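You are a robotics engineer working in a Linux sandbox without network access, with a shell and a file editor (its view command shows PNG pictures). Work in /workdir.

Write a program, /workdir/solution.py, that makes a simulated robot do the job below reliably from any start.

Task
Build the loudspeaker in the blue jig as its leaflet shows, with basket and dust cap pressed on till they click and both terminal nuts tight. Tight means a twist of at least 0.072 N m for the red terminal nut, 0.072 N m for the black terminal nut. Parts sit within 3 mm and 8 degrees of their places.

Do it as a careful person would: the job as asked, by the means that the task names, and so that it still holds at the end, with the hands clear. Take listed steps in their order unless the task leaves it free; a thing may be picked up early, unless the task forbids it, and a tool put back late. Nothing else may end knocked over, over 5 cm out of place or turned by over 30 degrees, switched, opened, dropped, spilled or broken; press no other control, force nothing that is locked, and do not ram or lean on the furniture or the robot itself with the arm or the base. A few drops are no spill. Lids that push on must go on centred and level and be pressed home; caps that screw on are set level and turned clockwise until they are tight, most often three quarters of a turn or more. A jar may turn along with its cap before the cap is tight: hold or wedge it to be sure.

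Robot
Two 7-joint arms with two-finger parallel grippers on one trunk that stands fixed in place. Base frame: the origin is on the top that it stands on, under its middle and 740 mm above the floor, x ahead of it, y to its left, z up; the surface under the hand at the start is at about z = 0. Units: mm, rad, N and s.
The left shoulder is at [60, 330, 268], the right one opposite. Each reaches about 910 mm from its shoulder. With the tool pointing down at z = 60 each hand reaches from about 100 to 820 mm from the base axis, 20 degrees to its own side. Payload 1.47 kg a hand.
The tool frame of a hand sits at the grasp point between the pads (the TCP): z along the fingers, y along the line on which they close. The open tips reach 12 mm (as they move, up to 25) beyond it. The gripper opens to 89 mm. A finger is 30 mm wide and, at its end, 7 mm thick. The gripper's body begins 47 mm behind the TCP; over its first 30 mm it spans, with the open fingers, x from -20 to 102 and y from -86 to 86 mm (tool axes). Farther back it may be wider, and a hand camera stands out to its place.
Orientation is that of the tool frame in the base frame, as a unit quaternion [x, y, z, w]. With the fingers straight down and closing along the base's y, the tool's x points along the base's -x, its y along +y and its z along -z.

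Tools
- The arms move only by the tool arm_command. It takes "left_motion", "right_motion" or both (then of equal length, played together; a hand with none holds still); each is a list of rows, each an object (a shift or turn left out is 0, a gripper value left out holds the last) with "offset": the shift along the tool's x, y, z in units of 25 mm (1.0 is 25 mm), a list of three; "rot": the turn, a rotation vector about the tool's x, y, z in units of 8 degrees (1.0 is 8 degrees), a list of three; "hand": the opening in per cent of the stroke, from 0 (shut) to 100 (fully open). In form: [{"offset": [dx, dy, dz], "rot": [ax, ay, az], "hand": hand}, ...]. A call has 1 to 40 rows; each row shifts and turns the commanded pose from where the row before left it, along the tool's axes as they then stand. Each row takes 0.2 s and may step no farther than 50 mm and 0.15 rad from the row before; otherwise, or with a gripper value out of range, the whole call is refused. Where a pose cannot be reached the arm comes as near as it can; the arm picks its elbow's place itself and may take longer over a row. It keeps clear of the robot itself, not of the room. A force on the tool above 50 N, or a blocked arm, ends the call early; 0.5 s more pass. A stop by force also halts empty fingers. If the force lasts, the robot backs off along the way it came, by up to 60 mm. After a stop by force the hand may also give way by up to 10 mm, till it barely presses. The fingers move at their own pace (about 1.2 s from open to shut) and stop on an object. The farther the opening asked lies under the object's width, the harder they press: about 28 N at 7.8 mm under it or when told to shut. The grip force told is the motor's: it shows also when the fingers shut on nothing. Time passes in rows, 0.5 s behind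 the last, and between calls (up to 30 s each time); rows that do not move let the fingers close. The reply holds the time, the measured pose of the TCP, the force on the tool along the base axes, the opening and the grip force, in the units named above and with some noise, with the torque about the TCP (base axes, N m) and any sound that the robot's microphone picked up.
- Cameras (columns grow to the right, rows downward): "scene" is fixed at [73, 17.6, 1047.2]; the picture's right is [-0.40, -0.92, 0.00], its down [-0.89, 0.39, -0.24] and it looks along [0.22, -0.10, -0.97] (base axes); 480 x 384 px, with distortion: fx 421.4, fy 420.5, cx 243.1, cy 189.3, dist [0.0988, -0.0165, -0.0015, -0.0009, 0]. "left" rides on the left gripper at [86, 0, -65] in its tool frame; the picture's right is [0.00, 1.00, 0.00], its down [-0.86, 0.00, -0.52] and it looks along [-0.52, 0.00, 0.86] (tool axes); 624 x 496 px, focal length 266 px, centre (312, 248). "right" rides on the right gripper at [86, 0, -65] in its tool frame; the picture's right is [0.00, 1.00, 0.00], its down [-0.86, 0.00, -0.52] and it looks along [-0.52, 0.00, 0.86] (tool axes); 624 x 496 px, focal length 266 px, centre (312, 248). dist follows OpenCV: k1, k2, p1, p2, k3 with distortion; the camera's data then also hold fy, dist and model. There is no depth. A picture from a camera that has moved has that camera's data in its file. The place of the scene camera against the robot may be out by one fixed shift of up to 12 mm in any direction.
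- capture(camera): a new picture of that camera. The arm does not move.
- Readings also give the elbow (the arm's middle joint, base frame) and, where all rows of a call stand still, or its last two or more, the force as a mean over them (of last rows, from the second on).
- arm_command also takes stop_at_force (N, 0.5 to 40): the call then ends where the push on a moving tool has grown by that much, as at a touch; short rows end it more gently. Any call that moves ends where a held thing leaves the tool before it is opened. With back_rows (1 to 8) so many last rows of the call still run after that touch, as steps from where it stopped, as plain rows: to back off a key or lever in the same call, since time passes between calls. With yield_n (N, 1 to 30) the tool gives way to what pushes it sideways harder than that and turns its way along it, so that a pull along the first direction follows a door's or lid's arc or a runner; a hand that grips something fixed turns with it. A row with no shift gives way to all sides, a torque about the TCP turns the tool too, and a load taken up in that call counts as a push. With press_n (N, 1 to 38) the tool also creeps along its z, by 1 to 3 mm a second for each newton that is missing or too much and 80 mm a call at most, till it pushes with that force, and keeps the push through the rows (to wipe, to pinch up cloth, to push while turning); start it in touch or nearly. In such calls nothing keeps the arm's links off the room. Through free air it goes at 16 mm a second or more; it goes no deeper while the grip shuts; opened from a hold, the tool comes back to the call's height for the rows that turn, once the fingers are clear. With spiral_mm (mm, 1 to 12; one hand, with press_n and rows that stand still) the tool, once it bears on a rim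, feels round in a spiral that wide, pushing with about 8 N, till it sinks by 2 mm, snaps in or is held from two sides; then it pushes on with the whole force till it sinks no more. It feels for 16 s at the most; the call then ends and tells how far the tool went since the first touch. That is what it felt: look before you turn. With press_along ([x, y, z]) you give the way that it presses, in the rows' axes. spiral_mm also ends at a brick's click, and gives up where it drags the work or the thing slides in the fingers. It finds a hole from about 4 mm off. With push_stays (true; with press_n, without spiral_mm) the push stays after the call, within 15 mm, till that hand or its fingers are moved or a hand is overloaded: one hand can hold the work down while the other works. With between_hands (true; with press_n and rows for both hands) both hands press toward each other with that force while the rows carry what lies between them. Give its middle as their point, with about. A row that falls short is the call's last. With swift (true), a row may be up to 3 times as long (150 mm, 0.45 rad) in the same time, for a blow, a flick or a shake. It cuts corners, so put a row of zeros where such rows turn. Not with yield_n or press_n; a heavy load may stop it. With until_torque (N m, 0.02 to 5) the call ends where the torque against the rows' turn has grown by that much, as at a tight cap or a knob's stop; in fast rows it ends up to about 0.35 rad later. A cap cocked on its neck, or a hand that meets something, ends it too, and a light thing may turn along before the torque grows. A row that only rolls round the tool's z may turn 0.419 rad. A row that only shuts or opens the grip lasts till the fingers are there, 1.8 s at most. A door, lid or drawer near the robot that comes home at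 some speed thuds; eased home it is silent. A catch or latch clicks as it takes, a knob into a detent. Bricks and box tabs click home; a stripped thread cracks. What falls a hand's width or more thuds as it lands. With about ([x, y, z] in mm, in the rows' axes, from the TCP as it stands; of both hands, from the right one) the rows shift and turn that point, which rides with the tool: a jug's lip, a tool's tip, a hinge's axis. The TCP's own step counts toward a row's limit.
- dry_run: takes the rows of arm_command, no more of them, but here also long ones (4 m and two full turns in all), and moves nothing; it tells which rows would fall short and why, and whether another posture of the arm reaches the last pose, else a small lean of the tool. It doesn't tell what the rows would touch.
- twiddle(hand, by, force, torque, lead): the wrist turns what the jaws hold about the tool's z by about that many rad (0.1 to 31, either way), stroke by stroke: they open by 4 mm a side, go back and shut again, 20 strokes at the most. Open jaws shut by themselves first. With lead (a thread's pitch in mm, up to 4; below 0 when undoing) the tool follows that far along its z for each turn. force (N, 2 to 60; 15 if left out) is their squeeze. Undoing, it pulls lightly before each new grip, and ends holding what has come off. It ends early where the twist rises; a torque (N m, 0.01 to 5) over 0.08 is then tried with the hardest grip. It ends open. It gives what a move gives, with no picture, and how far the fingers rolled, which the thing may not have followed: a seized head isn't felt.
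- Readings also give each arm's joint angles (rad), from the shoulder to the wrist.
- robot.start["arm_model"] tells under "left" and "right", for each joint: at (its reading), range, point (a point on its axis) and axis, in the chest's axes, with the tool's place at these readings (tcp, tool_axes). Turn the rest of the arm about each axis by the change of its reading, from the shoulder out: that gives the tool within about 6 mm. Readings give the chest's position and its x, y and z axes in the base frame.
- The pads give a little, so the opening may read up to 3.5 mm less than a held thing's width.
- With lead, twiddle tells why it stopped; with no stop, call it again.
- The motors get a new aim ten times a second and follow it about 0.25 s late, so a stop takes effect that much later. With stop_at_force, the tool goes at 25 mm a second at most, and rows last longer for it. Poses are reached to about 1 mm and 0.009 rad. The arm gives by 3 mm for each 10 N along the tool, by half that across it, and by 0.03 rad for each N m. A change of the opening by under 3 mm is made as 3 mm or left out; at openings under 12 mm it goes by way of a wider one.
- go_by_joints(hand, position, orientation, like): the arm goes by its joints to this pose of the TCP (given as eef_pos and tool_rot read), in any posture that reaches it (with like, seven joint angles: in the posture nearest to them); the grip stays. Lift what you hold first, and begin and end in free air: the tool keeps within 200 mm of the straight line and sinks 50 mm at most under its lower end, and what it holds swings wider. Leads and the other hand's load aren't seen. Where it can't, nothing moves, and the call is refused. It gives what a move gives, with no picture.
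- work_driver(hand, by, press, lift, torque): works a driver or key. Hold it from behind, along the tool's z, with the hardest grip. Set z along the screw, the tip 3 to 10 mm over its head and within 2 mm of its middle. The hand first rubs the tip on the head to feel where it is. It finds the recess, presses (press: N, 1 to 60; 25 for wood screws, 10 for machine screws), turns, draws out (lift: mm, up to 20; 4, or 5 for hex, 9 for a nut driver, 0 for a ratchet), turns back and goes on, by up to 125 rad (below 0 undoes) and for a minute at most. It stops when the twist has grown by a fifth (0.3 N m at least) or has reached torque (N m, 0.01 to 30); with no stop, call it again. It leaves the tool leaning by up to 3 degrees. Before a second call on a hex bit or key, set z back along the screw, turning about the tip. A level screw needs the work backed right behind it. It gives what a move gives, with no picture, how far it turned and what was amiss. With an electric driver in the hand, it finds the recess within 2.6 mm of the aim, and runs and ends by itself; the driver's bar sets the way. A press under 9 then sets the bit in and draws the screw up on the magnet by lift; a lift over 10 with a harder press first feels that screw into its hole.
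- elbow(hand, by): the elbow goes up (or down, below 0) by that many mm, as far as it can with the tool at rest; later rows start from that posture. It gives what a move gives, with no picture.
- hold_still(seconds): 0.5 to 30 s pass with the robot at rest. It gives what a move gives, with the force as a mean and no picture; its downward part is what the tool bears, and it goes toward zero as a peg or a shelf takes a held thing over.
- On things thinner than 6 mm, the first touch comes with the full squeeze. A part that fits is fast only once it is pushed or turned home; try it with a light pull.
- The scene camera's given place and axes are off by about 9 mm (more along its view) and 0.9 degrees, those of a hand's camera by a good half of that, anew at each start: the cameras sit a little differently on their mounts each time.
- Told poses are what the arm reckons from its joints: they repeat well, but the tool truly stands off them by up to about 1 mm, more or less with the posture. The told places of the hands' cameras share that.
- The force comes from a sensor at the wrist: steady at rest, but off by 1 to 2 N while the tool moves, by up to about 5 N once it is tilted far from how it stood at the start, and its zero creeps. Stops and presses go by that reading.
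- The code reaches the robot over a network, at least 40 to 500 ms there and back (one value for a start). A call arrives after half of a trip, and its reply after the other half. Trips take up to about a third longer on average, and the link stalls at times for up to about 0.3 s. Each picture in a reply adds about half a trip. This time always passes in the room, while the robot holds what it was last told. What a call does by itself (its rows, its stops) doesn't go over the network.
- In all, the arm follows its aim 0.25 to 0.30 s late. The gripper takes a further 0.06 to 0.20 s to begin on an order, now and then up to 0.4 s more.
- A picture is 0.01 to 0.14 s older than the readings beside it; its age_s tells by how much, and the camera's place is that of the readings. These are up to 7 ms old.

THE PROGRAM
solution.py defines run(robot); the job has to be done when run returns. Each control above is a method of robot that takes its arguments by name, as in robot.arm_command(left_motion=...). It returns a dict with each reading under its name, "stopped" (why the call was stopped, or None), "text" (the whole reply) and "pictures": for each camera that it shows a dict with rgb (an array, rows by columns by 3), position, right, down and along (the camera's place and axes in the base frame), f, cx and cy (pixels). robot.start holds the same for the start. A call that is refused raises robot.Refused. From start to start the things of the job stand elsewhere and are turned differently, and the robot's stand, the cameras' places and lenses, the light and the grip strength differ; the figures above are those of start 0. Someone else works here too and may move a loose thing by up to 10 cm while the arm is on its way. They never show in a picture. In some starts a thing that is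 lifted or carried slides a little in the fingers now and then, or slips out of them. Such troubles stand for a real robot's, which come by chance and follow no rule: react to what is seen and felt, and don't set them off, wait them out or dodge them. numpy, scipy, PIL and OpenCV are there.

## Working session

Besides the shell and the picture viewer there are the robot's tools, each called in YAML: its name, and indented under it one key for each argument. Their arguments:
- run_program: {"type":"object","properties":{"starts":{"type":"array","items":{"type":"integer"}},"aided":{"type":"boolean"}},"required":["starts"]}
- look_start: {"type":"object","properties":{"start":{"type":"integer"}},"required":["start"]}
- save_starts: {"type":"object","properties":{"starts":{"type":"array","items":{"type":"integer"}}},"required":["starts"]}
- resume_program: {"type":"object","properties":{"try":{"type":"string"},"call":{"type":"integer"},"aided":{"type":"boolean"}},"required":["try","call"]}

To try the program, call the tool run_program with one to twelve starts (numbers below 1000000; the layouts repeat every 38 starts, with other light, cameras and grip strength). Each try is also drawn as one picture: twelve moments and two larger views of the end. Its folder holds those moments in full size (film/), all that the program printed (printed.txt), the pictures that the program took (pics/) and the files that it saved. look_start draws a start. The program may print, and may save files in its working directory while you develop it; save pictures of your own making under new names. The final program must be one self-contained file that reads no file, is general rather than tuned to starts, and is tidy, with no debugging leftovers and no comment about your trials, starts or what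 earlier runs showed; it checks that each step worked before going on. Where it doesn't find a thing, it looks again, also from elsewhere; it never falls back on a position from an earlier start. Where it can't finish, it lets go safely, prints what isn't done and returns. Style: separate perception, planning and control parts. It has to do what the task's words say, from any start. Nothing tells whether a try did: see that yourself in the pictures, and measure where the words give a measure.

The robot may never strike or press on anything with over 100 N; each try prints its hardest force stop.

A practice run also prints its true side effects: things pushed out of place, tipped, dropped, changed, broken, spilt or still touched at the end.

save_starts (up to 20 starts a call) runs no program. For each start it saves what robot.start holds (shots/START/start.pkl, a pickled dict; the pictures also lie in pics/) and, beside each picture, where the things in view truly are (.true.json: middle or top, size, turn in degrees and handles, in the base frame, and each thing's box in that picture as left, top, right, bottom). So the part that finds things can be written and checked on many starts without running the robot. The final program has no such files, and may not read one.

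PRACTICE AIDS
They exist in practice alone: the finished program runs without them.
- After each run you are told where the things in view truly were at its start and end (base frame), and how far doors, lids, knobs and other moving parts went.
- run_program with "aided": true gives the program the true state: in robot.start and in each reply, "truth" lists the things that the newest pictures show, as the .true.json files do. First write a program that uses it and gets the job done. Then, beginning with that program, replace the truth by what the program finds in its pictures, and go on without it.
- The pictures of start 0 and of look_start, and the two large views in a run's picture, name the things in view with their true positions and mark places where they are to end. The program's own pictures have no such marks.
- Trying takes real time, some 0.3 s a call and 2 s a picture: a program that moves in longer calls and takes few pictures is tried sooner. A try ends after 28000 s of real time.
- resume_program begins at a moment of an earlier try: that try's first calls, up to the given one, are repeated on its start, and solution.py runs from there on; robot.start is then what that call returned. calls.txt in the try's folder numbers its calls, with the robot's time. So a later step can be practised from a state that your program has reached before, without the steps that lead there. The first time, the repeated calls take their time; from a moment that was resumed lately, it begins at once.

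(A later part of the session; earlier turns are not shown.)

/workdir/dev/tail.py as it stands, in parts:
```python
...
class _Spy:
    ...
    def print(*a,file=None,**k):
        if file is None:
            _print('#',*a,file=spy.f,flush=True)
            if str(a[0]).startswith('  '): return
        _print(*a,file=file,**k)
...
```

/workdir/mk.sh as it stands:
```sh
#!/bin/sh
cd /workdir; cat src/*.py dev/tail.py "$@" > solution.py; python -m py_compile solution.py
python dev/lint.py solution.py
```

View /workdir/runs/049_start129/film.png

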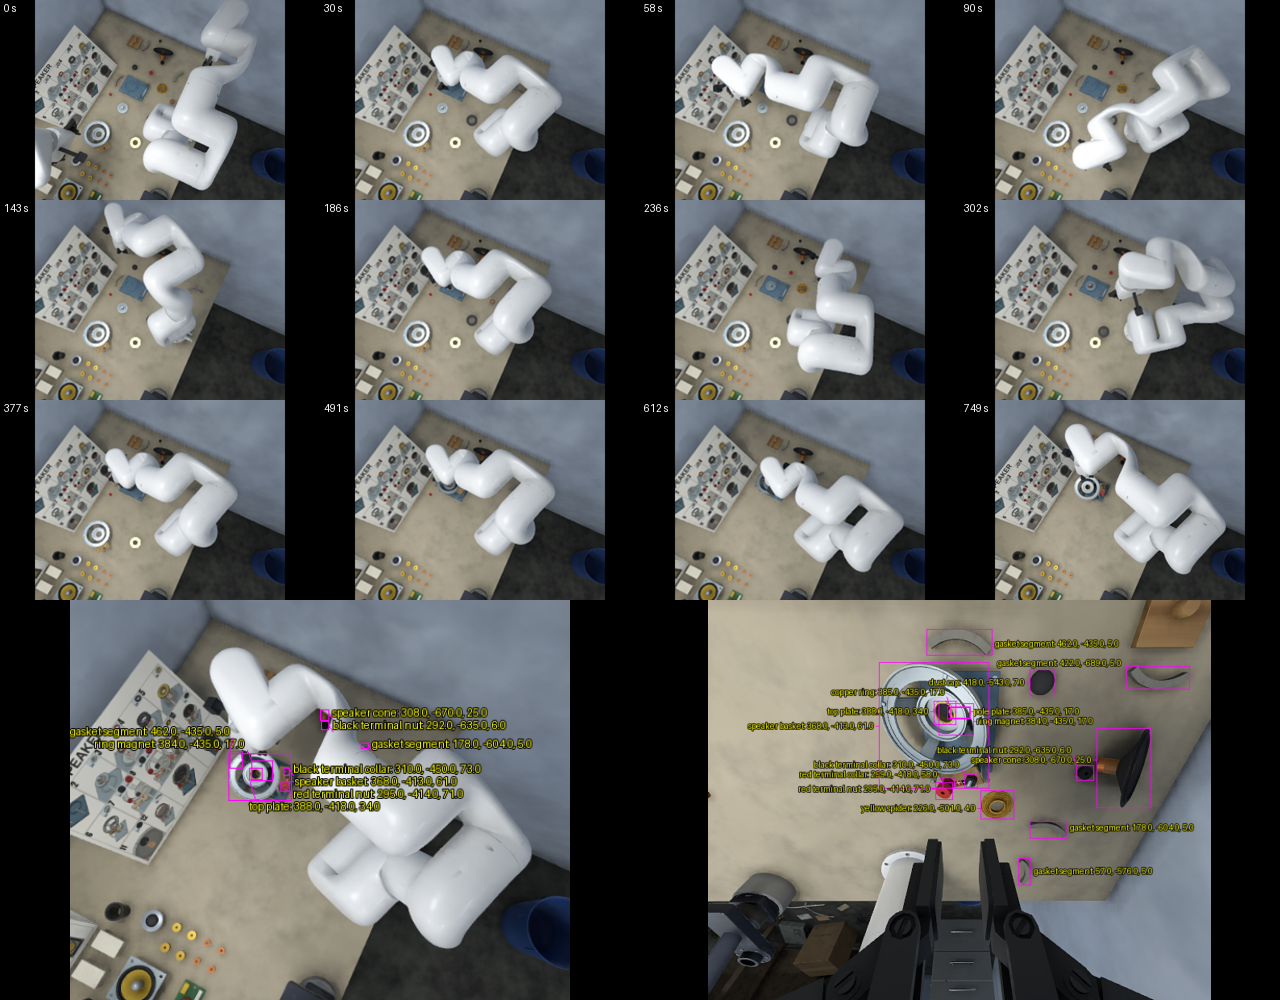

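```bash
cd /workdir && for d in runs/03[148]_* runs/04[269]_*; do n=$(basename $d); echo "$n slid=$(grep -c 'has slid' $d/printed.txt) left=$(grep -c 'left the tool' $d/log.txt) thud=$(grep -c 'heard: thud' $d/log.txt) strokes=$(grep -c '^#  *stroke' $d/log.txt) | $(grep -v '^ ' $d/printed.txt | grep -v ^cpu | tail -1 | cut -c1-50)"; done; grep -n "thud" runs/038_start103/log.txt | head -3 | cut -c1-400
```

```text
031_start83 slid=0 left=3 thud=0 strokes=18 | Not done: gasket segment, gasket segment, gasket s
031_start84 slid=0 left=6 thud=1 strokes=18 | Not done: gasket segment, gasket segment, gasket s
031_start85 slid=0 left=0 thud=0 strokes=19 | The loudspeaker is built.
031_start86 slid=0 left=0 thud=0 strokes=18 | The loudspeaker is built.
031_start87 slid=1 left=5 thud=1 strokes=19 | The loudspeaker is built.
031_start90 slid=0 left=1 thud=0 strokes=18 | The loudspeaker is built.
031_start91 slid=0 left=0 thud=0 strokes=18 | The loudspeaker is built.
031_start92 slid=2 left=0 thud=0 strokes=0 | Not done: red nut, black nut, spider, cone, dust c
034_start100 slid=0 left=0 thud=0 strokes=18 | Not done: cone, dust cap, gasket segment, gasket s
034_start101 slid=0 left=2 thud=0 strokes=18 | The loudspeaker is built.
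034_start83 slid=0 left=0 thud=0 strokes=18 | Not done: gasket segment, gasket segment
034_start92 slid=3 left=2 thud=0 strokes=18 | Not done: gasket segment
034_start93 slid=0 left=1 thud=0 strokes=19 | The loudspeaker is built.
034_start94 slid=0 left=0 thud=0 strokes=18 | The loudspeaker is built.
034_start96 slid=0 left=6 thud=1 strokes=19 | The loudspeaker is built.
034_start97 slid=0 left=0 thud=0 strokes=18 | The loudspeaker is built.
034_start98 slid=0 left=0 thud=0 strokes=9 | Not done: black nut, spider, cone, dust cap, gaske
034_start99 slid=0 left=0 thud=0 strokes=18 | The loudspeaker is built.
038_start100 slid=0 left=4 thud=2 strokes=18 | NameError: name 'start' is not defined. Did you me
038_start102 slid=0 left=0 thud=0 strokes=18 | The loudspeaker is built.
038_start103 slid=0 left=1 thud=1 strokes=3 | Not done: red nut, black nut, spider, cone, dust c
038_start104 slid=0 left=0 thud=1 strokes=3 | Not done: red nut, black nut, spider, cone, dust c
038_start105 slid=0 left=1 thud=0 strokes=18 | The loudspeaker is built.
038_start106 slid=0 left=0 thud=0 strokes=18 | The loudspeaker is built.
038_start107 slid=1 left=1 thud=0 strokes=0 | Not done: red nut, black nut, spider, cone, dust c
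038_start83 slid=0 left=0 thud=0 strokes=18 | Not done: basket
038_start92 slid=0 left=0 thud=0 strokes=18 | NameError: name 'start' is not defined. Did you me
038_start98 slid=0 left=6 thud=0 strokes=10 | Not done: black nut, spider, cone, dust cap, gaske
042_start100 slid=0 left=0 thud=0 strokes=0 | Not done: ring magnet, top plate, basket, black co
042_start104 slid=0 left=0 thud=0 strokes=4 | Not done: basket, red nut, black nut, spider, cone
042_start107 slid=2 left=0 thud=0 strokes=18 | The loudspeaker is built.
042_start108 slid=1 left=0 thud=0 strokes=18 | The loudspeaker is built.
042_start109 slid=0 left=1 thud=0 strokes=18 | The loudspeaker is built.
042_start110 slid=0 left=2 thud=0 strokes=18 | The loudspeaker is built.
042_start111 slid=1 left=0 thud=0 strokes=18 | The loudspeaker is built.
042_start112 slid=2 left=0 thud=0 strokes=18 | The loudspeaker is built.
042_start113 slid=0 left=1 thud=0 strokes=19 | The loudspeaker is built.
042_start92 slid=1 left=4 thud=0 strokes=18 | The loudspeaker is built.
042_start98 slid=0 left=1 thud=0 strokes=18 | Not done: cone, dust cap, gasket segment, gasket s
046_start114 slid=0 left=1 thud=0 strokes=19 | The loudspeaker is built.
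046_start115 slid=2 left=1 thud=0 strokes=19 | The loudspeaker is built.
046_start116 slid=1 left=0 thud=0 strokes=18 | The loudspeaker is built.
046_start117 slid=1 left=1 thud=0 strokes=18 | Not done: gasket segment, gasket segment
046_start118 slid=0 left=0 thud=0 strokes=19 | The loudspeaker is built.
046_start119 slid=0 left=7 thud=1 strokes=19 | Not done: gasket segment, gasket segment, gasket s
046_start120 slid=1 left=0 thud=0 strokes=18 | The loudspeaker is built.
046_start121 slid=0 left=1 thud=0 strokes=19 | The loudspeaker is built.
046_start122 slid=3 left=0 thud=0 strokes=18 | The loudspeaker is built.
046_start123 slid=1 left=0 thud=0 strokes=19 | The loudspeaker is built.
046_start124 slid=0 left=0 thud=0 strokes=0 | 
046_start125 slid=1 left=5 thud=0 strokes=19 | The loudspeaker is built.
049_start126 slid=1 left=4 thud=0 strokes=19 | The loudspeaker is built.
049_start127 slid=2 left=6 thud=0 strokes=19 | The loudspeaker is built.
049_start128 slid=0 left=2 thud=0 strokes=18 | The loudspeaker is built.
049_start129 slid=0 left=1 thud=0 strokes=2 | Not done: basket, red nut, black nut, spider, cone
049_start130 slid=1 left=0 thud=0 strokes=18 | The loudspeaker is built.
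049_start131 slid=1 left=1 thud=0 strokes=18 | The loudspeaker is built.
049_start132 slid=2 left=2 thud=0 strokes=18 | The loudspeaker is built.
049_start133 slid=1 left=0 thud=0 strokes=18 | The loudspeaker is built.
049_start134 slid=0 left=0 thud=0 strokes=0 | Not done: black collar, red collar, red nut, black
049_start135 slid=0 left=0 thud=0 strokes=0 | Not done: pole plate, copper ring, ring magnet, to
049_start162 slid=1 left=0 thud=0 strokes=18 | The loudspeaker is built.
447:346 arm_command {'right_motion': (30, {'rot': [0.0, 0.0, 1.125], 'offset': [0.0, 0.0, 0.001]}), 'until_torque': 0.06} -> 704.6 [307.3, -116.4, 109.5] [-0.1, -0.1, -0.6] [0.11, 0.03, 0.02] 37.7 23.5 [-0.628, -1.052, 1.286, 2.616, 1.072, 1.262, 1.208] ["right joints allow a turn about the tool's z of: [1.396, -4.887]", 'head pan, tilt: [-0.265, 1.073]', 'heard: thud']
448:#   stroke 270 [-0.1  0.   3.6  0.1 -0.1 90.1] [-0.1 -0.1 -0.6] 0.02 False thud
```

```bash
cd /workdir && ls runs | awk -F_ '{print $1}' | uniq -c | awk '{printf "%s:%s ", $2, $1}'; echo; for d in runs/039* runs/040* runs/041* runs/043* runs/044* runs/045* runs/047* runs/048*; do echo "$d $(wc -l < $d/calls.txt) $(head -c 300 $d/printed.txt | tr '\n' '|' | cut -c1-200)"; done
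```

```text
002:1 004:1 005:1 006:1 007:1 008:1 009:3 010:3 011:9 012:1 013:1 014:1 015:1 016:1 017:1 018:1 019:1 020:1 021:1 022:6 023:1 024:1 025:6 026:2 027:2 028:8 029:1 030:1 031:8 034:10 035:1 036:1 037:1 038:10 039:1 040:1 041:1 042:11 043:1 044:1 045:1 046:12 047:1 048:1 049:11 
runs/039_start104 306 496.4 [307.5, -116.8, 110.7] [-0.8, 0.1, -0.2] [-0.02, -0.13, 0.0] 20.5 None None|498.4 [306.0, -115.6, 110.8] [-0.7, 0.3, -0.6] [-0.03, -0.07, 0.0] 0.0 thud stopped in row 8 (right hand): the force o
runs/040_start104 327 497.4 [307.5, -116.8, 110.7] [-0.5, 0.4, -0.2] [-0.03, -0.11, 0.01] 20.5 None None|498.4 [307.5, -117.0, 110.7] [-0.6, 0.3, -0.5] [-0.02, -0.06, 0.0] 20.5 None None|499.4 [307.5, -116.9, 110.7] [-0.7,
runs/041_start104 464 0 502.8 [307.1, -117.0, 110.3] [-2.0, 1.0, 0.0] [-0.02, -0.09, 0.0] 20.5 None None|1 509.4 [307.2, -117.3, 110.2] [-0.8, 0.3, -0.6] [-0.05, -0.1, -0.01] 20.5 None None|40 768.6 [307.8, -116.8, 110.1] 
runs/043_start104 350 576.2 [306.5, -116.3, 107.5] [-1.2, 0.0, -0.5] [0.01, -0.09, 0.0] 20.5 None None|[('pole plate', None, None), ('ring magnet', None, None), ('top plate', None, None), ('red terminal collar', None, None
runs/044_start104 2520 0 236 [ 305.7 -116.8  107.9] [-0.8  0.  -0.3] 20.5 None |100 304 [ 305.9 -118.3  109.3] [-2.9 -2.5  1.4] 20.7 None |200 219 [ 306.6 -117.1  110.4] [-3.   1.3 -0.6] 20.7 None |300 230 [ 306.7 -117.9  1
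runs/045_start112 659 [386.3, -333.6, 98.9] [-0.7, 0.2, 2.7] snap None|[('speaker cone', [385.0, -334.0, 47.0], 0, [23.0, 71.0]), ('dust cap', [386.0, -334.0, 68.0], 0, [60.0, 75.0])]|[386.4, -333.6, 98.8] [-1.6, 0.1, 6.0]
runs/047_start124 9 E [ 0.2 -0.6  0.3  2.5  0.3  1.3  0. ] [ 0.21 -0.6   0.29  2.5   0.3   1.3   0.  ] 6.3 [ 0. -1. -0.]|E [ 0.4  -0.64  0.39  2.89  0.35  1.02 -2.89] [ 0.44 -0.63  0.34  2.89  0.31  1.01 -2.86] 10.5 [ 7.
runs/048_start116 1884 Trouble: the gasket segment does not sit right.|Trouble: no grip suits the gasket segment.|Trouble: no grip suits the gasket segment.|Trouble: no grip suits the gasket segment.|Trouble: no grip suits 
```

```bash
cd /workdir; for r in 039 040 041 043 044; do echo "== $r"; awk '/^def experiment/{p=1} p{print} ' runs/${r}_start104/solution.py | head -32 | cut -c1-190; head -c 1500 runs/${r}_start104/printed.txt | cut -c1-260 | head -9; done
```

```text
== 039
def experiment(robot):
    def show(r): print(r['t'],r['right_eef_pos'],r['right_contact_force'],r['right_torque'],r['right_width'],r.get('heard'),r['stopped'])
    show(robot.start)
    show(robot.arm_command(right_motion=[{'rot': [0, 0, 270 / 30 / 8], 'offset': [0, 0, 1.0 / 30 / 25]}] * 30,until_torque=0.06))
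    robot.capture(camera='right')
496.4 [307.5, -116.8, 110.7] [-0.8, 0.1, -0.2] [-0.02, -0.13, 0.0] 20.5 None None
498.4 [306.0, -115.6, 110.8] [-0.7, 0.3, -0.6] [-0.03, -0.07, 0.0] 0.0 thud stopped in row 8 (right hand): the force on the tool passed its limit at 50 N (the readings are from after the stop); the commanded pose is now the measured one
cpu 1
== 040
def experiment(robot):
    def show(r): print(r['t'],r['right_eef_pos'],r['right_contact_force'],r['right_torque'],r['right_width'],r.get('heard'),r['stopped'])
    ims=[robot.capture(camera='right')['pictures']['right']['rgb']]
    for i in range(11):
        show(robot.arm_command(right_motion=[{'rot': [0, 0, 270 / 30 / 8], 'offset': [0, 0, 1.0 / 30 / 25]}] * (1 if i<9 else 8)))
        ims.append(robot.capture(camera='right')['pictures']['right']['rgb'])
    ims=[i[::-1,::-1,::-1][170:400,172:452] for i in ims]
    cv2.imwrite('seq.jpg',np.vstack([np.hstack(ims[i:i+4]) for i in (0,4,8)]))
497.4 [307.5, -116.8, 110.7] [-0.5, 0.4, -0.2] [-0.03, -0.11, 0.01] 20.5 None None
498.4 [307.5, -117.0, 110.7] [-0.6, 0.3, -0.5] [-0.02, -0.06, 0.0] 20.5 None None
499.4 [307.5, -116.9, 110.7] [-0.7, 0.2, -0.6] [-0.01, -0.08, 0.02] 20.5 None None
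500.4 [307.5, -117.0, 110.7] [-1.0, 0.4, -0.4] [-0.02, -0.08, 0.01] 20.5 None None
501.4 [307.4, -116.9, 110.6] [-0.8, 0.3, -0.2] [-0.04, -0.08, 0.01] 20.5 None None
502.4 [307.3, -117.0, 110.6] [-0.9, 0.4, -0.3] [-0.01, -0.1, 0.0] 20.5 None None
503.5 [307.3, -117.0, 110.6] [-0.8, 0.3, -0.3] [-0.04, -0.09, 0.0] 20.5 None None
504.5 [307.3, -117.1, 110.6] [-1.2, 0.4, -0.3] [0.0, -0.07, 0.01] 20.5 None None
505.5 [307.2, -117.0, 110.6] [-1.1, 0.2, -0.5] [-0.01, -0.1, 0.0] 20.5 None None
== 041
def experiment(robot):
    def show(r): print(r['t'],r['right_eef_pos'],r['right_contact_force'],r['right_torque'],r['right_width'],r.get('heard'),r['stopped'])
    home=np.array(robot.start['right_eef_pos'])
    for i in range(160):
        s=(1,-1)[i%2];n=30 if i else 29
        r=robot.arm_command(right_motion=[{'rot': [0, 0, s*270 / n / 8], 'offset': [0, 0, s*1.0 / n / 25]}] * n,until_torque=0.2)
        if i%40<2 or r['stopped'] or r.get('heard'): print(i,end=' ');show(r)
        if r.get('heard') or r['right_width']<18: break
0 502.8 [307.1, -117.0, 110.3] [-2.0, 1.0, 0.0] [-0.02, -0.09, 0.0] 20.5 None None
1 509.4 [307.2, -117.3, 110.2] [-0.8, 0.3, -0.6] [-0.05, -0.1, -0.01] 20.5 None None
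40 768.6 [307.8, -116.8, 110.1] [-1.3, 0.2, -0.5] [0.03, -0.04, -0.01] 20.5 None None
41 775.4 [307.6, -117.3, 110.2] [-1.2, -0.3, -0.6] [0.05, -0.06, -0.02] 20.5 None None
80 1036.1 [306.8, -117.0, 110.4] [-1.0, 0.1, -0.8] [0.09, 0.04, -0.01] 20.5 None None
81 1042.8 [307.0, -117.0, 110.2] [-1.0, -0.5, -0.8] [0.05, -0.11, 0.01] 20.5 None None
120 1301.8 [306.9, -117.2, 110.1] [-1.1, 0.5, -0.2] [-0.02, -0.06, 0.0] 20.5 None None
121 1308.4 [307.5, -117.6, 110.1] [-0.9, 0.1, 0.0] [-0.01, -0.11, 0.02] 20.5 None None
cpu 2
== 043
def experiment(robot):
    def show(r): print(r['t'],r['right_eef_pos'],r['right_contact_force'],r['right_torque'],r['right_width'],r.get('heard'),r['stopped'])
    def tr(r): print([(t['name'],t.get('middle'),t.get('turn')) for t in r.get('truth',[]) if any(k in t['name'] for k in('basket','plate','magnet','red','collar'))])
    ims=[]
    def cap():
        r=robot.capture(camera='right');ims.append(r['pictures']['right']['rgb'][::-1,::-1,::-1]);tr(r)
    show(robot.arm_command(right_motion=[{'rot': [0, 0, 270 / 30 / 8], 'offset': [0, 0, 1.0 / 30 / 25]}] * 30,until_torque=0.06));cap()
    show(robot.arm_command(right_motion=[{'hand':28.121}]));cap()
    cv2.imwrite('seq.jpg',np.hstack(ims))
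576.2 [306.5, -116.3, 107.5] [-1.2, 0.0, -0.5] [0.01, -0.09, 0.0] 20.5 None None
[('pole plate', None, None), ('ring magnet', None, None), ('top plate', None, None), ('red terminal collar', None, None), ('black terminal collar', None, None), ('speaker basket', None, None), ('red terminal nut', None, None)]
577.4 [306.5, -116.3, 107.5] [-0.8, 0.0, -0.4] [0.0, -0.1, 0.0] 24.4 None None
[('pole plate', None, None), ('ring magnet', None, None), ('top plate', None, None), ('red terminal collar', None, None), ('black terminal collar', None, None), ('speaker basket', None, None), ('red terminal nut', None, None)]
cpu 1
== 044
def experiment(robot):
    b=resume(robot,'042_start104',346);arm=b.arm;rng=np.random.default_rng(1)
    home,q0=arm.pose,arm.posture;total=0
    for i in range(700):
        s=(1,-1)[i%2];sweep=rng.uniform(200,270) if s>0 else min(sweep+10,max(150,total-rng.uniform(-60,60)))
        total+=s*sweep;arm.heard=''
        st=arm.play([{'rot': [0, 0, s*sweep / 30 / 8], 'offset': [0, 0, s*1.0 / 30 / 25]}] * 30,until_torque=0.06)
        if st or arm.heard or i%100==0: print(i,round(total),arm.pose[:3,3].round(1),arm.reading('contact_force'),arm.opening,st,arm.heard)
        if abs(arm.opening-20.5)>2: break
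        arm.set_opening(26)
        if s<0: arm.rise(14);arm.swing(shift(z=16)@home,q0)
        p=arm.aim.copy();p[:3,3]=home[:3,3]+rng.uniform(-1,1,3)*[.7,.7,1.5]+[0,0,1.5]
        arm.line(p);arm.set_opening(0)
        if abs(arm.opening-20.5)>2: print('missed',i);break
    print('end',i)
0 236 [ 305.7 -116.8  107.9] [-0.8  0.  -0.3] 20.5 None 
100 304 [ 305.9 -118.3  109.3] [-2.9 -2.5  1.4] 20.7 None 
200 219 [ 306.6 -117.1  110.4] [-3.   1.3 -0.6] 20.7 None 
300 230 [ 306.7 -117.9  111.1] [-1.4  1.4 -0.2] 20.5 None 
400 213 [ 305.7 -117.2  108.1] [-1.2  0.   0.6] 20.7 None 
missed 434
end 434
cpu 10
```

```bash
cd /workdir && for r in 038_start103 038_start104 042_start104 049_start129; do echo "== $r"; ./pr $r 110 | grep -e '^load' -e Trouble -e '^The' -e '^---' | tr '\n' '|' | cut -c1-900; echo; done
```

```text
== 038_start103
--- pole plate 138.9 64|Trouble: the fingers do not hold the pole plate.|--- pole plate 174.0 82|load 18.5 [-0.6 0 0] 0.4|--- copper ring 223.2 108|load 25.9 [0 0 0 0 0 0.] 0.0|--- ring magnet 271.2 133|load 57.6 [-0.2 0.1 0.3 0.1 -0.5 0] 0.1|--- top plate 323.6 160|load 53.3 [-0.1 0.1 0] 0.1|--- basket 370.5 185|load 18.0 [0.2 0 0 0 0 -0.2] 0.3|--- black collar 457.0 230|load 14.9 [0.1 0.1 0] 0.1|load 14.4 [-0.1 0 0] 0.1|--- red collar 543.1 274|load 14.4 [0.2 0 0] 0.2|--- red nut 595.1 301|load 20.9 [-0.5 0.2 0] 0.4|Trouble: the fingers missed the red nut.|--- red nut 724.4 356|Trouble: the red nut does not sit right.|--- red nut 789.1 392|Trouble: the cone is not where it was.|--- red nut 904.7 445|Trouble: the red nut was not found.|--- red nut 1086.5 522|Trouble: the red nut was not found.|

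== 038_start104
--- pole plate 107.8 62|load 18.4 [0 -0.1 0] 0.1|--- copper ring 145.9 88|load 25.5 [0.3 -0.1 0] 0.2|--- ring magnet 185.2 113|load 57.3 [0.1 -0.1 0] 0.1|--- top plate 228.2 140|load 54.1 [-1.1 0 1 -0.2 -1.4 0] 0.2|--- basket 271.7 167|load 17.9 [0 0 0] 0.1|--- black collar 336.3 211|load 14.7 [0 0 0] 0.0|--- red collar 374.3 236|load 14.7 [0.2 0 0] 0.1|--- red nut 412.7 261|load 20.5 [0.2 -0.2 0] 0.2|Trouble: the fingers missed the red nut.|--- red nut 509.9 314|Trouble: the red nut does not sit right.|--- red nut 558.1 350|load 21.6 [0 -0.3 0 0.2 -0.3 0] 0.2|Trouble: the red nut was not found.|--- red nut 743.5 463|load 22.1 [-0.5 0 0] 0.4|Trouble: the red nut was not found.|--- red nut 916.7 573|load 22.1 [0 0 0] 0.0|Trouble: the red nut was not found.|

== 042_start104
--- pole plate 114.8 65|load 18.4 [-0.3 0 0] 0.2|--- copper ring 154.8 91|load 25.5 [0.5 0 0] 0.4|--- ring magnet 192.8 116|load 57.3 [-0.3 0 0] 0.2|--- top plate 235.9 143|load 54.1 [-0.5 0 0] 0.3|--- basket 278.2 170|load 17.9 [-0.3 0.2 0 0 0 -0.5] 0.4|--- black collar 344.8 215|load 14.7 [0.2 0.2 0] 0.2|--- red collar 385.3 244|load 14.7 [0.2 0.1 0] 0.1|--- red nut 427.2 273|Trouble: the fingers do not hold the red nut.|--- red nut 459.7 292|load 20.7 [-0.1 0.1 0] 0.1|

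== 049_start129
--- pole plate 139.5 66|load 18.4 [-0.1 -0.2 0] 0.2|--- copper ring 179.3 91|load 25.9 [-0.2 -0.1 0.1] 0.2|load 25.9 [0.1 -0.1 0] 0.1|--- ring magnet 256.6 136|Trouble: stopped in row 4 (right hand): the force on the tool changed by as much as was asked.|--- ring magnet 291.8 157|load 57.6 [-0.3 -0.2 0] 0.2|load 58.0 [0.3 -0.1 0] 0.2|--- top plate 378.1 203|load 53.6 [-0.2 -0.2 0] 0.3|--- basket 420.4 230|load 18.0 [0.5 0 0 0 0 0.1] 0.3|--- black collar 495.6 277|load 14.4 [0 -0.2 0] 0.2|load 14.8 [-0.2 -0.1 0] 0.2|--- red collar 581.0 326|load 14.8 [-0.3 -0.2 0] 0.3|--- red nut 625.7 355|load 20.9 [-0.2 0 0] 0.2|
```

```bash
cd /workdir && cat > /tmp/st.py <<'E'
import glob,re,collections
import numpy as np
tot=collections.Counter()
for d in sorted(glob.glob('runs/0[2-4]*')):
    if d[5:8] in ('039','040','041','043','044','045','047','048'): continue
    try: L=open(d+'/log.txt').read().split('\n')
    except: continue
    cur=None;seq=collections.defaultdict(str)
    for l in L:
        m=re.match(r'#\s+--- (.*?) \d',l)
        if m: cur=m.group(1)
        if re.match(r'#\s+stroke',l): seq[cur]+='T' if 'True' in l else '.'
        if re.match(r'\d+ twiddle',l): seq[cur]+='w'
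    if seq: print(d[5:],' '.join(v for k,v in seq.items()),end=' || ')
E
python /tmp/st.py; echo; tail -12 runs/044_start104/log.txt | sed -E "s/\"right joints allow[^\"]*\",? ?//; s/'right_motion': //; s/'hand': 'right', //; s/'like': \[[^]]*\]//" | cut -c1-260; nproc; grep -h twiddle runs/0[01]*/log.txt | cut -c1-700 | head -6
```

```text
022_start3 .......T. || 022_start7 .......T. .......T. || 025_start39 .......T. .......T. || 025_start44 .......T. .......T. || 025_start50 .......T. ........T. || 025_start57 .......T. .......T. || 028_start39 .......T. ........T. || 028_start51 .......T. ........T. || 028_start77 .......T. ........T. || 028_start78 .......T. .......T. || 028_start79 ........T. .......T. || 028_start80 .......T. ........T. || 028_start81 .......T. ........T. || 031_start83 .......T. .......T. || 031_start84 .......T. .......T. || 031_start85 .......T. ........T. || 031_start86 .......T. .......T. || 031_start87 .......T. ........T. || 031_start90 .......T. .......T. || 031_start91 .......T. .......T. || 034_start100 .......T. .......T. || 034_start101 .......T. .......T. || 034_start83 .......T. .......T. || 034_start92 .......T. .......T. || 034_start93 .......T. ........T. || 034_start94 .......T. .......T. || 034_start96 .......T. ........T. || 034_start97 .......T. .......T. || 034_start98 .......T. || 034_start99 .......T. .......T. || 038_start100 .......T. .......T. || 038_start102 .......T. .......T. || 038_start103 ... || 038_start104 ..T || 038_start105 .......T. .......T. || 038_start106 .......T. .......T. || 038_start83 .......T. .......T. || 038_start92 .......T. .......T. || 038_start98 ........T. || 042_start104 ...T || 042_start107 .......T. .......T. || 042_start108 .......T. .......T. || 042_start109 .......T. .......T. || 042_start110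 .......T. .......T. || 042_start111 .......T. .......T. || 042_start112 .......T. .......T. || 042_start113 .......T. ........T. || 042_start92 .......T. .......T. || 042_start98 .......T. .......T. || 046_start114 .......T. ........T. || 046_start115 .......T. ........T. || 046_start116 .......T. .......T. || 046_start117 .......T. .......T. || 046_start118 .......T. ........T. || 046_start119 .......T. ........T. || 046_start120 .......T. .......T. || 046_start121 ........T. .......T. || 046_start122 .......T. .......T. || 046_start123 .......T. ........T. || 046_start125 .......T. ........T. || 049_start126 .......T. ........T. || 049_start127 .......T. ........T. || 049_start128 .......T. .......T. || 049_start129 .T || 049_start130 .......T. .......T. || 049_start131 .......T. .......T. || 049_start132 .......T. .......T. || 049_start133 .......T. .......T. || 049_start162 .......T. .......T. || 
2165 arm_command {(30, {'rot': [0.0, 0.0, -0.818], 'offset': [0.0, 0.0, -0.001]}), 'until_torque': 0.06} -> 5719.3 [306.2, -116.3, 110.0] [0.1, 0.6, 0.5] [-0.06, -0.01, 0.01] 20.7 28.2 [-0.026, -0.391, 0.77, 2.698, 0.393, 0.773, -2.189] []
2166 arm_command {(1, {'hand': 29.246})} -> 5720.4 [306.2, -116.3, 110.0] [0.5, 0.6, 0.3] [-0.07, 0.02, 0.0] 25.5 0.1 [-0.026, -0.391, 0.771, 2.698, 0.393, 0.771, -2.189] []
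2167 arm_command {(1, {'offset': [0.001, -0.001, -0.56], 'rot': [0.0, 0.0, 0.0]})} -> 5721.2 [306.6, -116.5, 124.1] [0.3, 0.4, 0.1] [-0.05, -0.01, 0.0] 25.5 0.1 [-0.014, -0.429, 0.744, 2.681, 0.394, 0.829, -2.197] []
2168 go_by_joints {'position': [306.6, -116.6, 124.0], } -> 5722.8 [306.7, -116.5, 124.1] [0.4, 0.4, 0.5] [-0.05, 0.0, 0.0] 25.5 0.1 [0.117, -0.391, 0.613, 2.688, 0.309, 0.805, -2.932] []
2169 arm_command {(1, {'offset': [-0.008, 0.009, 0.587], 'rot': [0.0, 0.0, 0.0]})} -> 5723.7 [307.1, -116.1, 109.1] [0.3, 0.2, 0.4] [-0.03, 0.0, 0.0] 25.5 0.0 [0.11, -0.346, 0.628, 2.705, 0.3, 0.744, -2.916] []
2170 arm_command {(1, {'hand': 0.0})} -> 5724.9 [307.1, -116.1, 109.2] [0.4, 0.3, 0.4] [-0.04, 0.01, 0.0] 20.5 27.8 [0.112, -0.347, 0.628, 2.705, 0.3, 0.744, -2.916] []
2171 arm_command {(30, {'rot': [0.0, 0.0, 0.977], 'offset': [0.0, 0.0, 0.001]}), 'until_torque': 0.06} -> 5732.8 [306.8, -116.0, 108.7] [0.1, 0.4, 0.8] [-0.04, 0.01, 0.01] 20.5 28.3 [-0.545, -0.855, 1.253, 2.637, 0.939, 1.096, 0.689] []
2172 arm_command {(1, {'hand': 29.246})} -> 5733.8 [306.8, -116.0, 108.7] [0.4, 0.4, 0.5] [-0.05, 0.01, 0.0] 25.5 0.1 [-0.545, -0.855, 1.253, 2.637, 0.939, 1.096, 0.688] []
2173 arm_command {(1, {'offset': [0.033, 0.01, -0.091], 'rot': [0.0, 0.0, 0.0]})} -> 5734.6 [307.0, -117.3, 111.5] [0.2, 0.2, 0.8] [-0.03, 0.0, 0.01] 25.5 0.0 [-0.541, -0.859, 1.241, 2.635, 0.932, 1.103, 0.688] []
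2174 arm_command {(1, {'hand': 0.0})} -> 5736.3 [307.0, -116.9, 112.2] [0.2, 0.3, 1.3] [-0.04, 0.03, 0.0] 0.0 22.8 [-0.541, -0.859, 1.239, 2.634, 0.93, 1.105, 0.689] ['stopped in row 1 (right hand): the held thing left the tool; the commanded pose is now the m
# missed 434
# end 434
2
1 twiddle {'hand': 'right', 'by': 3.14, 'lead': 2, 'torque': 0.11} -> 510.1 [307.4, -216.0, 106.8] [0.5, -0.3, 0.3] [0.05, 0.06, 0.0] 31.5 0.1 [-0.456, -0.787, 0.967, 2.833, 0.766, 0.988, 2.723] ['fingers rolled: 3.142', 'strokes: 2']
2 twiddle {'hand': 'right', 'by': 3.14, 'lead': 2, 'torque': 0.11} -> 533.1 [307.1, -215.7, 106.1] [0.5, -0.3, 0.3] [0.05, 0.08, 0.01] 31.5 0.2 [-0.41, -0.75, 0.925, 2.843, 0.73, 0.953, 2.759] ['fingers rolled: 3.142', 'strokes: 3']
3 twiddle {'hand': 'right', 'by': 12, 'lead': 2, 'torque': 0.11} -> 582.2 [307.3, -215.8, 103.5] [0.8, -0.4, 0.2] [0.07, 0.12, 0.0] 31.5 0.1 [-0.206, -0.616, 0.707, 2.873, 0.553, 0.834, 2.33] ['fingers rolled: 12.008', 'strokes: 5']
4 twiddle {'hand': 'right', 'by': 2, 'lead': 2, 'torque': 0.11} -> 604.0 [307.1, -215.6, 103.3] [0.4, -0.6, 0.1] [0.08, 0.06, 0.0] 31.5 0.1 [-0.171, -0.613, 0.681, 2.882, 0.529, 0.817, 2.234] ['fingers rolled: 2.007', 'strokes: 3']
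3 twiddle {'hand': 'right', 'by': 6.28, 'lead': 0.5, 'torque': 0.11} -> 633.0 [306.8, -215.8, 107.4] [0.6, -0.4, 0.4] [0.05, 0.08, 0.01] 31.5 0.1 [-0.098, -0.583, 0.592, 2.871, 0.433, 0.822, 1.679] ['fingers rolled: 6.283', 'strokes: 3']
14 twiddle {'hand': 'right', 'by': 12.56, 'lead': 0.5, 'torque': 0.11} -> 668.8 [305.9, -215.5, 105.7] [0.2, -0.7, 0.1] [0.11, 0.03, 0.01] 31.5 0.1 [0.129, -0.527, 0.349, 2.889, 0.248, 0.77, 0.63] ['fingers rolled: 5.742', 'strokes: 4', 'stopped: the twist at the wrist rose to the torque asked for']
```

```bash
cd /workdir && for r in 028_start80 034_start99 038_start104; do echo "== $r"; awk '/def screw_down/{p=1} /def tighten|def feel_nut|def do\(/{p=0} p{print}' runs/$r/solution.py | grep -v DEV | cut -c1-150; done; ./pr 034_start99 | grep stroke | head -9;  ./pr 049_start133 | grep stroke | head -9
```

```text
== 028_start80
    def screw_down(self, step):
        """Runs a nut down its stud stroke by stroke, and tightens it."""
        arm, nut, grip = self.arm, self.scene.built[step], GRIPS[step.shape][0]
        seat = seat_of(self.scene, step)[:3, 3]
        tips = np.r_[(seat + nut.place)[:2] / 2, seat[2] + grip.height]
        ways = reaches_down(self.planner, tips, range(0, 360, 15), grip.width + 7, arm.posture, [nut], 1.0)
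        arm.set_opening(grip.width + 7)
        way = self.head_for(sorted(ways, key=lambda way: way.posture[6]), f'turn the {nut.shape}')
        sweep = min(270.0, np.degrees(self.planner.chain.high[6] - way.posture[6]) - 5)
        stroke = [{'rot': [0, 0, sweep / 30 / 8], 'offset': [0, 0, 1.0 / 30 / 25]}] * 30
        snug = False
        for count in range(20):
            arm.glide(shift(z=max(nut.place[2] - seat[2], 0) + self.overreach) @ way.pose, stop_at_force=TOUCH)
            arm.set_opening(0)
            if abs(arm.opening - grip.width) > 3:
                raise Trouble(f'the fingers missed the {nut.shape}')
            tight = snug and self.tighten()
            snug = not snug and arm.play(stroke, until_torque=0.06, **({'press_n': 3} if count % 10 == 0 else {}))
            nut.pose = shift(z=-NUT_PITCH * sweep / 360) @ nut.pose
            arm.set_opening(grip.width + 4.5)
            arm.rise(14)
            if tight:
                return
            arm.set_opening(way.opening)
            arm.swing(way.hover, way.posture)
        raise Trouble(f'the {nut.shape} does not get tight')

== 034_start99
    def screw_down(self, step):
        """Runs a nut down its stud stroke by stroke, and tightens it."""
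        arm, nut, grip = self.arm, self.scene.built[step], GRIPS[step.shape][0]
        seat = seat_of(self.scene, step)[:3, 3]
        tips = np.r_[(seat + nut.place)[:2] / 2, seat[2] + grip.height]
        ways = reaches_down(self.planner, tips, range(0, 360, 15), grip.width + 7, arm.posture, [nut], 1.0)
        arm.set_opening(grip.width + 7)
        way = self.head_for(sorted(ways, key=lambda way: way.posture[6]), f'turn the {nut.shape}')
        sweep = min(270.0, np.degrees(self.planner.chain.high[6] - way.posture[6]) - 5)
        stroke = [{'rot': [0, 0, sweep / 30 / 8], 'offset': [0, 0, 1.0 / 30 / 25]}] * 30
        snug = False
        for count in range(20):
            arm.glide(shift(z=max(nut.place[2] - seat[2], 0) + self.overreach) @ way.pose, stop_at_force=TOUCH)
            arm.set_opening(0)
            if abs(arm.opening - grip.width) > 3:
                raise Trouble(f'the fingers missed the {nut.shape}')
            tight = snug and self.tighten()
            snug = not snug and arm.play(stroke, until_torque=0.06, **({'press_n': 3} if count % 10 == 0 else {}))
            nut.pose = shift(z=-NUT_PITCH * sweep / 360) @ nut.pose
            arm.set_opening(grip.width + 4.5)
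            arm.rise(14)
            if tight:
                return
            arm.set_opening(way.opening)
            arm.swing(way.hover, way.posture)
        raise Trouble(f'the {nut.shape} does not get tight')

== 038_start104
    def screw_down(self, step):
        """Runs a nut down its stud stroke by stroke, and tightens it."""
        arm, nut, grip = self.arm, self.scene.built[step], GRIPS[step.shape][0]
        seat = seat_of(self.scene, step)[:3, 3]
        tips = np.r_[(seat + nut.place)[:2] / 2, seat[2] + grip.height]
        ways = reaches_down(self.planner, tips, range(0, 360, 15), grip.width + 7, arm.posture, [nut], 1.0)
        arm.set_opening(grip.width + 7)
        way = self.head_for(sorted(ways, key=lambda way: way.posture[6]), f'turn the {nut.shape}')
        sweep = min(270.0, np.degrees(self.planner.chain.high[6] - way.posture[6]) - 5)
        stroke = [{'rot': [0, 0, sweep / 30 / 8], 'offset': [0, 0, 1.0 / 30 / 25]}] * 30
        snug = False
        for count in range(20):
            arm.glide(shift(z=max(nut.place[2] - seat[2], 0) + self.overreach) @ way.pose, stop_at_force=TOUCH)
            arm.set_opening(0)
            if abs(arm.opening - grip.width) > 3:
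                raise Trouble(f'the fingers missed the {nut.shape}')
            tight = snug and self.tighten()
            snug = not snug and arm.play(stroke, until_torque=0.06, **({'press_n': 3} if count % 10 == 0 else {}))
            nut.pose = shift(z=-NUT_PITCH * sweep / 360) @ nut.pose
            arm.set_opening(grip.width + 4.5)
            arm.rise(14)
            if tight:
                return
            arm.set_opening(way.opening)
            arm.swing(way.hover, way.posture)
        raise Trouble(f'the {nut.shape} does not get tight')

stroke 270 [-0.6 0.3 3.4 -0.1 -0.4 90] [-1.9 0.4 2.7] 0.01 False 
stroke 270 [-0.4 0.2 4.1 0.1 -0.1 90.2] [-0.7 -0.3 -0.3] -0.01 False 
stroke 270 [-0.2 -0.1 4 0.4 0 90.3] [-0.1 -0.4 -0.3] 0.0 False 
stroke 270 [-0.1 0.3 3.9 0 0 90.1] [-0.8 0.4 -0.1] 0.01 False 
stroke 270 [0.4 0.2 3.1 0.1 -0.1 90.2] [-0.3 0.2 -0.3] 0.01 False 
stroke 270 [0.5 0.2 2.7 0.1 0 90] [-0.5 -0.1 -0.6] -0.01 False 
stroke 270 [-0.2 0.3 2.5 0.1 -0.1 89.8] [0 0.1 -0.5] -0.01 False 
stroke 270 [0 0.2 1.5 0.1 -0.1 96.3] [-0.6 -1.2 -0.2] -0.06 True 
stroke 270 [0.3 0.2 1.2 0.1 -0.1 -11.8] [-0.3 -0.6 -0.3] 0.16 False 
stroke 270 [0 0 1.3 -0.2 0.1 89.6] [-1.3 0.8 2.9] 0.01 False 
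stroke 270 [0.1 0.6 2.5 -0.2 0.2 89.7] [-1.1 -0.3 -0.8] 0.0 False 
stroke 270 [0.2 0.5 2.3 0.1 0 89.9] [-0.4 0 -0.3] 0.0 False 
stroke 270 [-0.1 0.1 1.6 0 0.1 89.7] [-0.6 0.8 -0.6] -0.01 False 
stroke 270 [0 0.2 1.4 0 0.1 90] [-1.3 0.2 -0.5] -0.01 False 
stroke 270 [0.4 -0.2 1.1 -0.1 0.2 89.9] [-1 0.2 -0.3] 0.01 False 
stroke 270 [0.1 -0.1 0.7 0.3 0.1 89.9] [-1.2 -0.2 -0.4] -0.02 False 
stroke 270 [0.1 -0.1 0.5 0 -0.1 94.1] [-0.8 -1 -1.1] -0.09 True 
stroke 270 [0.2 0.5 1 0.4 0 -14.9] [-1.6 2.9 1] 0.19 False 
```

```bash
cd /workdir && grep -n "Step(" src/g_grasps.py | cut -c1-200; cat > /tmp/st.py <<'E'
import glob,re,collections
import numpy as np
out=collections.defaultdict(list)
for d in sorted(glob.glob('runs/0[34]*')):
    if d[5:8] in ('039','040','041','043','044','045','047','048'): continue
    try: L=open(d+'/log.txt').read().split('\n')
    except: continue
    z=None;tot=0
    for l in L:
        m=re.match(r'#\s+built (\w+) nut \[(.*?)\]',l)
        if m: z=float(m.group(2).split()[2]);c=m.group(1);tot=0
        m=re.match(r'#\s+stroke (\d+) \[(.*?)\]',l)
        if m:
            a=-float(m.group(2).split()[5])%360
            tot+=a
            if 'True' in l and tot>1500: out[c].append((z,tot))
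for c,v in out.items():
    v=np.array(v);print(c,len(v),'z',np.percentile(v[:,0],[0,5,50,95,100]),'tot',np.percentile(v[:,1],[0,5,50,95,100]))
E
python /tmp/st.py; grep -h twists runs/049*/log.txt | head -12 | cut -c1-150
```

```text
93:    Step(POLE_PLATE, JIG, shift(z=6), 3),
94:    Step(COPPER_RING, POLE_PLATE, shift(z=8), 14),
95:    Step(MAGNET, POLE_PLATE, shift(z=5), 9),
96:    Step(TOP_PLATE, MAGNET, shift(z=10), 3),
97:    Step(BASKET, TOP_PLATE, shift(z=7.2), 13, 1.4),
98:    *(Step(COLLARS[paint], BASKET, shift(*STUDS[paint], 38.7), 19, 9) for paint in ('black', 'red')),
99:    *(Step(NUTS[paint], BASKET, shift(*STUDS[paint], 46.7), 11, 4.4) for paint in ('red', 'black')),
100:    Step(SPIDER, BASKET, shift(z=12.2), 3),
101:    Step(CONE, BASKET, shift(z=-5), 24),
102:    Step(DUST_CAP, CONE, shift(z=37.3), 6, 1.0),
103:    *(Step(GASKET, BASKET, turn(z=side) @ shift(GASKET_RADIUS, 0, 40.2), 5) for side in (180, 90, 0, 270)),
red 52 z [-0.9    0.355  0.8    1.2    1.4  ] tot [2152.1   2152.81  2157.5   2160.725 2168.2  ]
black 50 z [-2.4 -0.1  0.8  1.3  1.4] tot [1889.    2147.575 2156.2   2159.575 2160.8  ]
#   twists [0.   0.09 0.1  0.11 0.14 0.14]
#   twists [-0.01  0.11  0.12  0.13  0.16]
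#   twists [0.   0.08 0.07 0.13 0.14]
#   twists [0.01 0.09 0.13 0.14]
#   twists [0.   0.07 0.1  0.1  0.16 0.17]
#   twists [0.02 0.09 0.07 0.12 0.1  0.16 0.18]
#   twists [-0.01  0.11  0.15  0.14]
#   twists [-0.02  0.08  0.11  0.12  0.12  0.13  0.14]
#   twists [0.02 0.1  0.09 0.13 0.15]
#   twists [-0.01  0.02  0.12  0.13  0.12  0.17  0.17]
#   twists [-0.02  0.07  0.08  0.1   0.09  0.12  0.11  0.14  0.16]
#   twists [0.   0.09 0.11 0.11 0.13 0.18]
```

```bash
cd /workdir && cat dev/x1.py dev/tail.py | head -120; sed -n '404,408p' runs/049_start129/calls.txt | cut -c1-150; cat > /tmp/e1.py <<'E'
def experiment(robot):
    def show(r): print(r['t'],r['right_eef_pos'],r['right_contact_force'],r['right_torque'],r['right_width'],r.get('heard'),r['stopped'])
    show(robot.start)
    show(robot.arm_command(right_motion=[{'rot': [0, 0, 270 / 30 / 8], 'offset': [0, 0, 0.98 / 30 / 25]}] * 30,until_torque=0.06))
    for name,off,kw in (('tiny',0.6,{}),('pure',0,{}),('swift',0.6,{'swift':True})):
        for s in (-1,1):
            try:
                print(name,end=' ');show(robot.arm_command(right_motion=[{'rot': [0, 0, s*270 / 12 / 8], 'offset': [0, 0, s*off / 12 / 25]}] * 12,until_torque=0.06,**kw))
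            except robot.Refused as e: print(str(e)[:200])
E
./mk.sh /tmp/e1.py
```

```text
def resume(robot,run,n=None):
    b=Builder.__new__(Builder);R=_pk.load(open(f'/workdir/runs/{run}/rec.pkl','rb'))
    if 'right' not in robot.start.get('pictures',{}) or 'arm_model' not in robot.start:
        print('  start keys',list(robot.start));s0=_pk.load(open(f"/workdir/shots/{int(run.split('start')[1].split('_')[0])%38}/start.pkl",'rb'));robot.start={**s0,**robot.start,'pictures':{'right':R['shots'][0]}}
    b.__init__(robot);restore(b,R['states'][n or max(R['states'])]);b.arm.aim=b.arm.pose;return b


# ---- development wrapper
import pickle as _pk, time as _time, traceback as _tb
np.set_printoptions(suppress=True, linewidth=200)
_S=[];_N=[];_B=[]
def NOTE(tag,thing,views,others=()): _N.append((tag,thing.shape.name,thing.pose.copy(),[v.index for v in views],views[0].camera.mount.copy() if views else None,[(o.shape.name,o.pose.copy()) for o in others]))
_vi=Arm.view_in
def _view_in(self,reply):
    v=_vi(self,reply);p=dict(reply['pictures'][self.side],w=self.opening,tag='',truth=reply.get('truth'),call=self.robot.n);p['rgb']=cv2.imencode('.png',v.rgb)[1];v.index=len(_S);_S.append(p);return v
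Arm.view_in=_view_in
_bi=Builder.__init__
def _init(self,robot): _bi(self,robot);_B.append(self)
Builder.__init__=_init
def _state(b):
    T=lambda t:t and (t.shape.name,t.pose.copy());s=b.scene
    return dict(wall=s.wall,jig=T(s.jig),leaflet=T(s.leaflet),loose=[T(t) for t in s.loose],built=[T(s.built.get(k)) for k in STEPS],load=T(b.scene.load),mount=b.camera.mount,hue=b.camera.table_hue,bias=b.arm.bias,over=b.overreach,q=b.arm.posture)
def restore(b,st):
    SH={s.name:s for s in STOCK+[JIG,LEAFLET]};T=lambda t:t and Thing(SH[t[0]],t[1]);s=b.scene
    s.wall,s.jig,s.leaflet,s.loose,s.built=st['wall'],T(st['jig']),T(st['leaflet']),[T(t) for t in st['loose']],{k:T(t) for k,t in zip(STEPS,st['built']) if t}
    b.scene.load=st['load'] and Load(SH[st['load'][0]],st['load'][1],GRIPS[SH[st['load'][0]]][0].width);b.camera.mount=st['mount'];b.camera.table_hue=st['hue'];b.arm.bias=st['bias'];b.overreach=st['over']
class _Spy:
    def __init__(s,r): s.r=r;s.start=r.start;s.Refused=r.Refused;s.n=0;s.f=open('log.txt','w');s.states={}
    def __getattr__(s,name):
        def call(**k):
            if _B: s.states[s.n]=_state(_B[-1])
            a={x:(y if not x.endswith('motion') else (len(y),{p:np.round(q,3).tolist() for p,q in y[0].items()})) for x,y in k.items() if x not in('orientation',)}
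            a={x:(np.round(y,2).tolist() if x in('position','like') else y) for x,y in a.items()}
            try: r=getattr(s.r,name)(**k)
            except s.Refused as e: print('REFUSED',name,a,e,file=s.f,flush=True);print('  REFUSED',name,e);raise
            s.n+=1;extra=[l for l in r['text'].split('\n') if not re.match(r'(left_|right_|chest|t:|picture)',l)]
            print(s.n,name,a,'->',*[r.get(x) for x in('t','right_eef_pos','right_contact_force','right_torque','right_width','right_finger_force','right_joint angles')],extra,file=s.f,flush=True) if name!='capture' else print(s.n,'capture',len(_S),file=s.f)
            return r
        return call
_run=run;_print=print
def run(robot):
    global print
    spy=_Spy(robot)
    def print(*a,file=None,**k):
        if file is None:
            _print('#',*a,file=spy.f,flush=True)
            if str(a[0]).startswith('  '): return
        _print(*a,file=file,**k)
    try: (globals().get('experiment') or _run)(spy)
    finally:
        _pk.dump(dict(shots=_S,notes=_N,states=spy.states),open('rec.pkl','wb'));_print('cpu',round(_time.process_time()))
404 708.5 s arm_command
405 709.8 s arm_command
406 714.9 s arm_command
407 716.0 s arm_command
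408 716.9 s arm_command
```

resume_program:
  try: "049_start129"
  call: 405

```text
start 129: the program ran to its end; ended at 742 s after 7 calls; force stops 1, the hardest at 50 N; side effects: dr nut red is still touched; picture: runs/050_start129/film.png
truly, at the start (base frame, mm): pole plate middle [365.0, -309.0, 11.0], turned 97.0 degrees; copper ring middle [143.0, -458.0, 3.0], turned 156.0 degrees; ring magnet middle [195.0, -319.0, 6.0], turned 139.0 degrees; top plate middle [217.0, -181.0, 6.0], turned 134.0 degrees; red terminal collar middle [459.0, -345.0, 4.0], turned 133.0 degrees; black terminal collar middle [364.0, -752.0, 4.0], turned 1.0 degrees; yellow spider middle [226.0, -501.0, 4.0], turned -90.0 degrees; speaker cone middle [308.0, -670.0, 25.0], turned -149.0 degrees; gasket segment middle [178.0, -604.0, 5.0], turned -109.0 degrees; gasket segment middle [57.0, -576.0, 5.0], turned -169.0 degrees; gasket segment middle [462.0, -435.0, 5.0], turned -95.0 degrees; gasket segment middle [422.0, -689.0, 5.0], turned 85.0 degrees; speaker basket middle [394.0, -129.0, 29.0], turned -125.0 degrees; red terminal nut middle [321.0, -553.0, 6.0], turned 64.0 degrees; black terminal nut middle [292.0, -635.0, 6.0], turned 67.0 degrees; dust cap middle [418.0, -543.0, 7.0], turned 121.0 degrees
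truly, at the end (base frame, mm): pole plate middle [385.0, -435.0, 17.0], turned 62.0 degrees; ring magnet middle [385.0, -435.0, 17.0], turned -110.0 degrees; top plate middle [386.0, -409.0, 30.0], turned 66.0 degrees; red terminal collar middle [306.0, -417.0, 75.0], turned -179.0 degrees; black terminal collar middle [319.0, -451.0, 77.0], turned 29.0 degrees; yellow spider middle [226.0, -501.0, 4.0], turned -90.0 degrees; gasket segment middle [178.0, -604.0, 5.0], turned -109.0 degrees; gasket segment middle [57.0, -576.0, 5.0], turned -169.0 degrees; gasket segment middle [462.0, -435.0, 5.0], turned -95.0 degrees; gasket segment middle [422.0, -689.0, 5.0], turned 85.0 degrees; speaker basket middle [374.0, -412.0, 61.0], turned -69.0 degrees; red terminal nut middle [306.0, -417.0, 89.0], turned -38.0 degrees; black terminal nut middle [292.0, -635.0, 6.0], turned 67.0 degrees; loudspeaker leaflet middle [610.0, -302.0, 133.0], turned -91.0 degrees; cone stand middle [490.0, -680.0, 12.0], turned -90.0 degrees; two-way speaker leaflet middle [639.0, 290.0, 133.0], turned -90.0 degrees
709.8 [308.4, -417.6, 110.0] [0.3, -0.2, 0.4] [0.05, 0.06, 0.01] 20.9 None None
714.9 [307.9, -416.7, 108.7] [0.7, -0.7, 0.1] [-0.01, 0.18, 0.01] 20.3 None stopped in row 23 (right hand): the force on the tool passed its limit at 50 N (the readings are from after the stop); the commanded pose is now the measured one
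tiny 720.0 [308.9, -416.8, 111.1] [-0.7, -5.2, 3.8] [-0.25, -0.1, 0.0] 20.3 None None
tiny 724.7 [308.0, -417.8, 110.6] [0.8, -6.4, 0.3] [-0.21, 0.1, 0.04] 20.3 None None
pure 729.0 [307.8, -417.2, 111.5] [-1.6, -6.4, 4.3] [-0.26, -0.04, 0.02] 20.3 None None
pure 732.8 [308.1, -417.8, 110.6] [0.7, -6.0, 0.7] [-0.22, 0.07, 0.03] 20.3 None None
swift 737.1 [307.6, -417.1, 112.7] [0.7, -3.2, 4.6] [-0.2, 0.06, 0.01] 20.3 None None
swift 741.4 [308.3, -418.1, 110.8] [1.3, -6.7, 2.2] [-0.18, 0.01, 0.03] 20.3 None None
cpu 1
```

```bash
cd /workdir && cat > /tmp/e1.py <<'E'
def experiment(robot):
    def show(r): print(r['t'],r['right_eef_pos'],r['right_contact_force'],r['right_torque'],r['right_width'],r.get('heard'),r['stopped'])
    show(robot.arm_command(right_motion=[{'rot': [0, 0, 270 / 30 / 8], 'offset': [0, 0, 0.3 / 30 / 25]}] * 30,until_torque=0.06))
E
./mk.sh /tmp/e1.py
```

```text
(no output)
```

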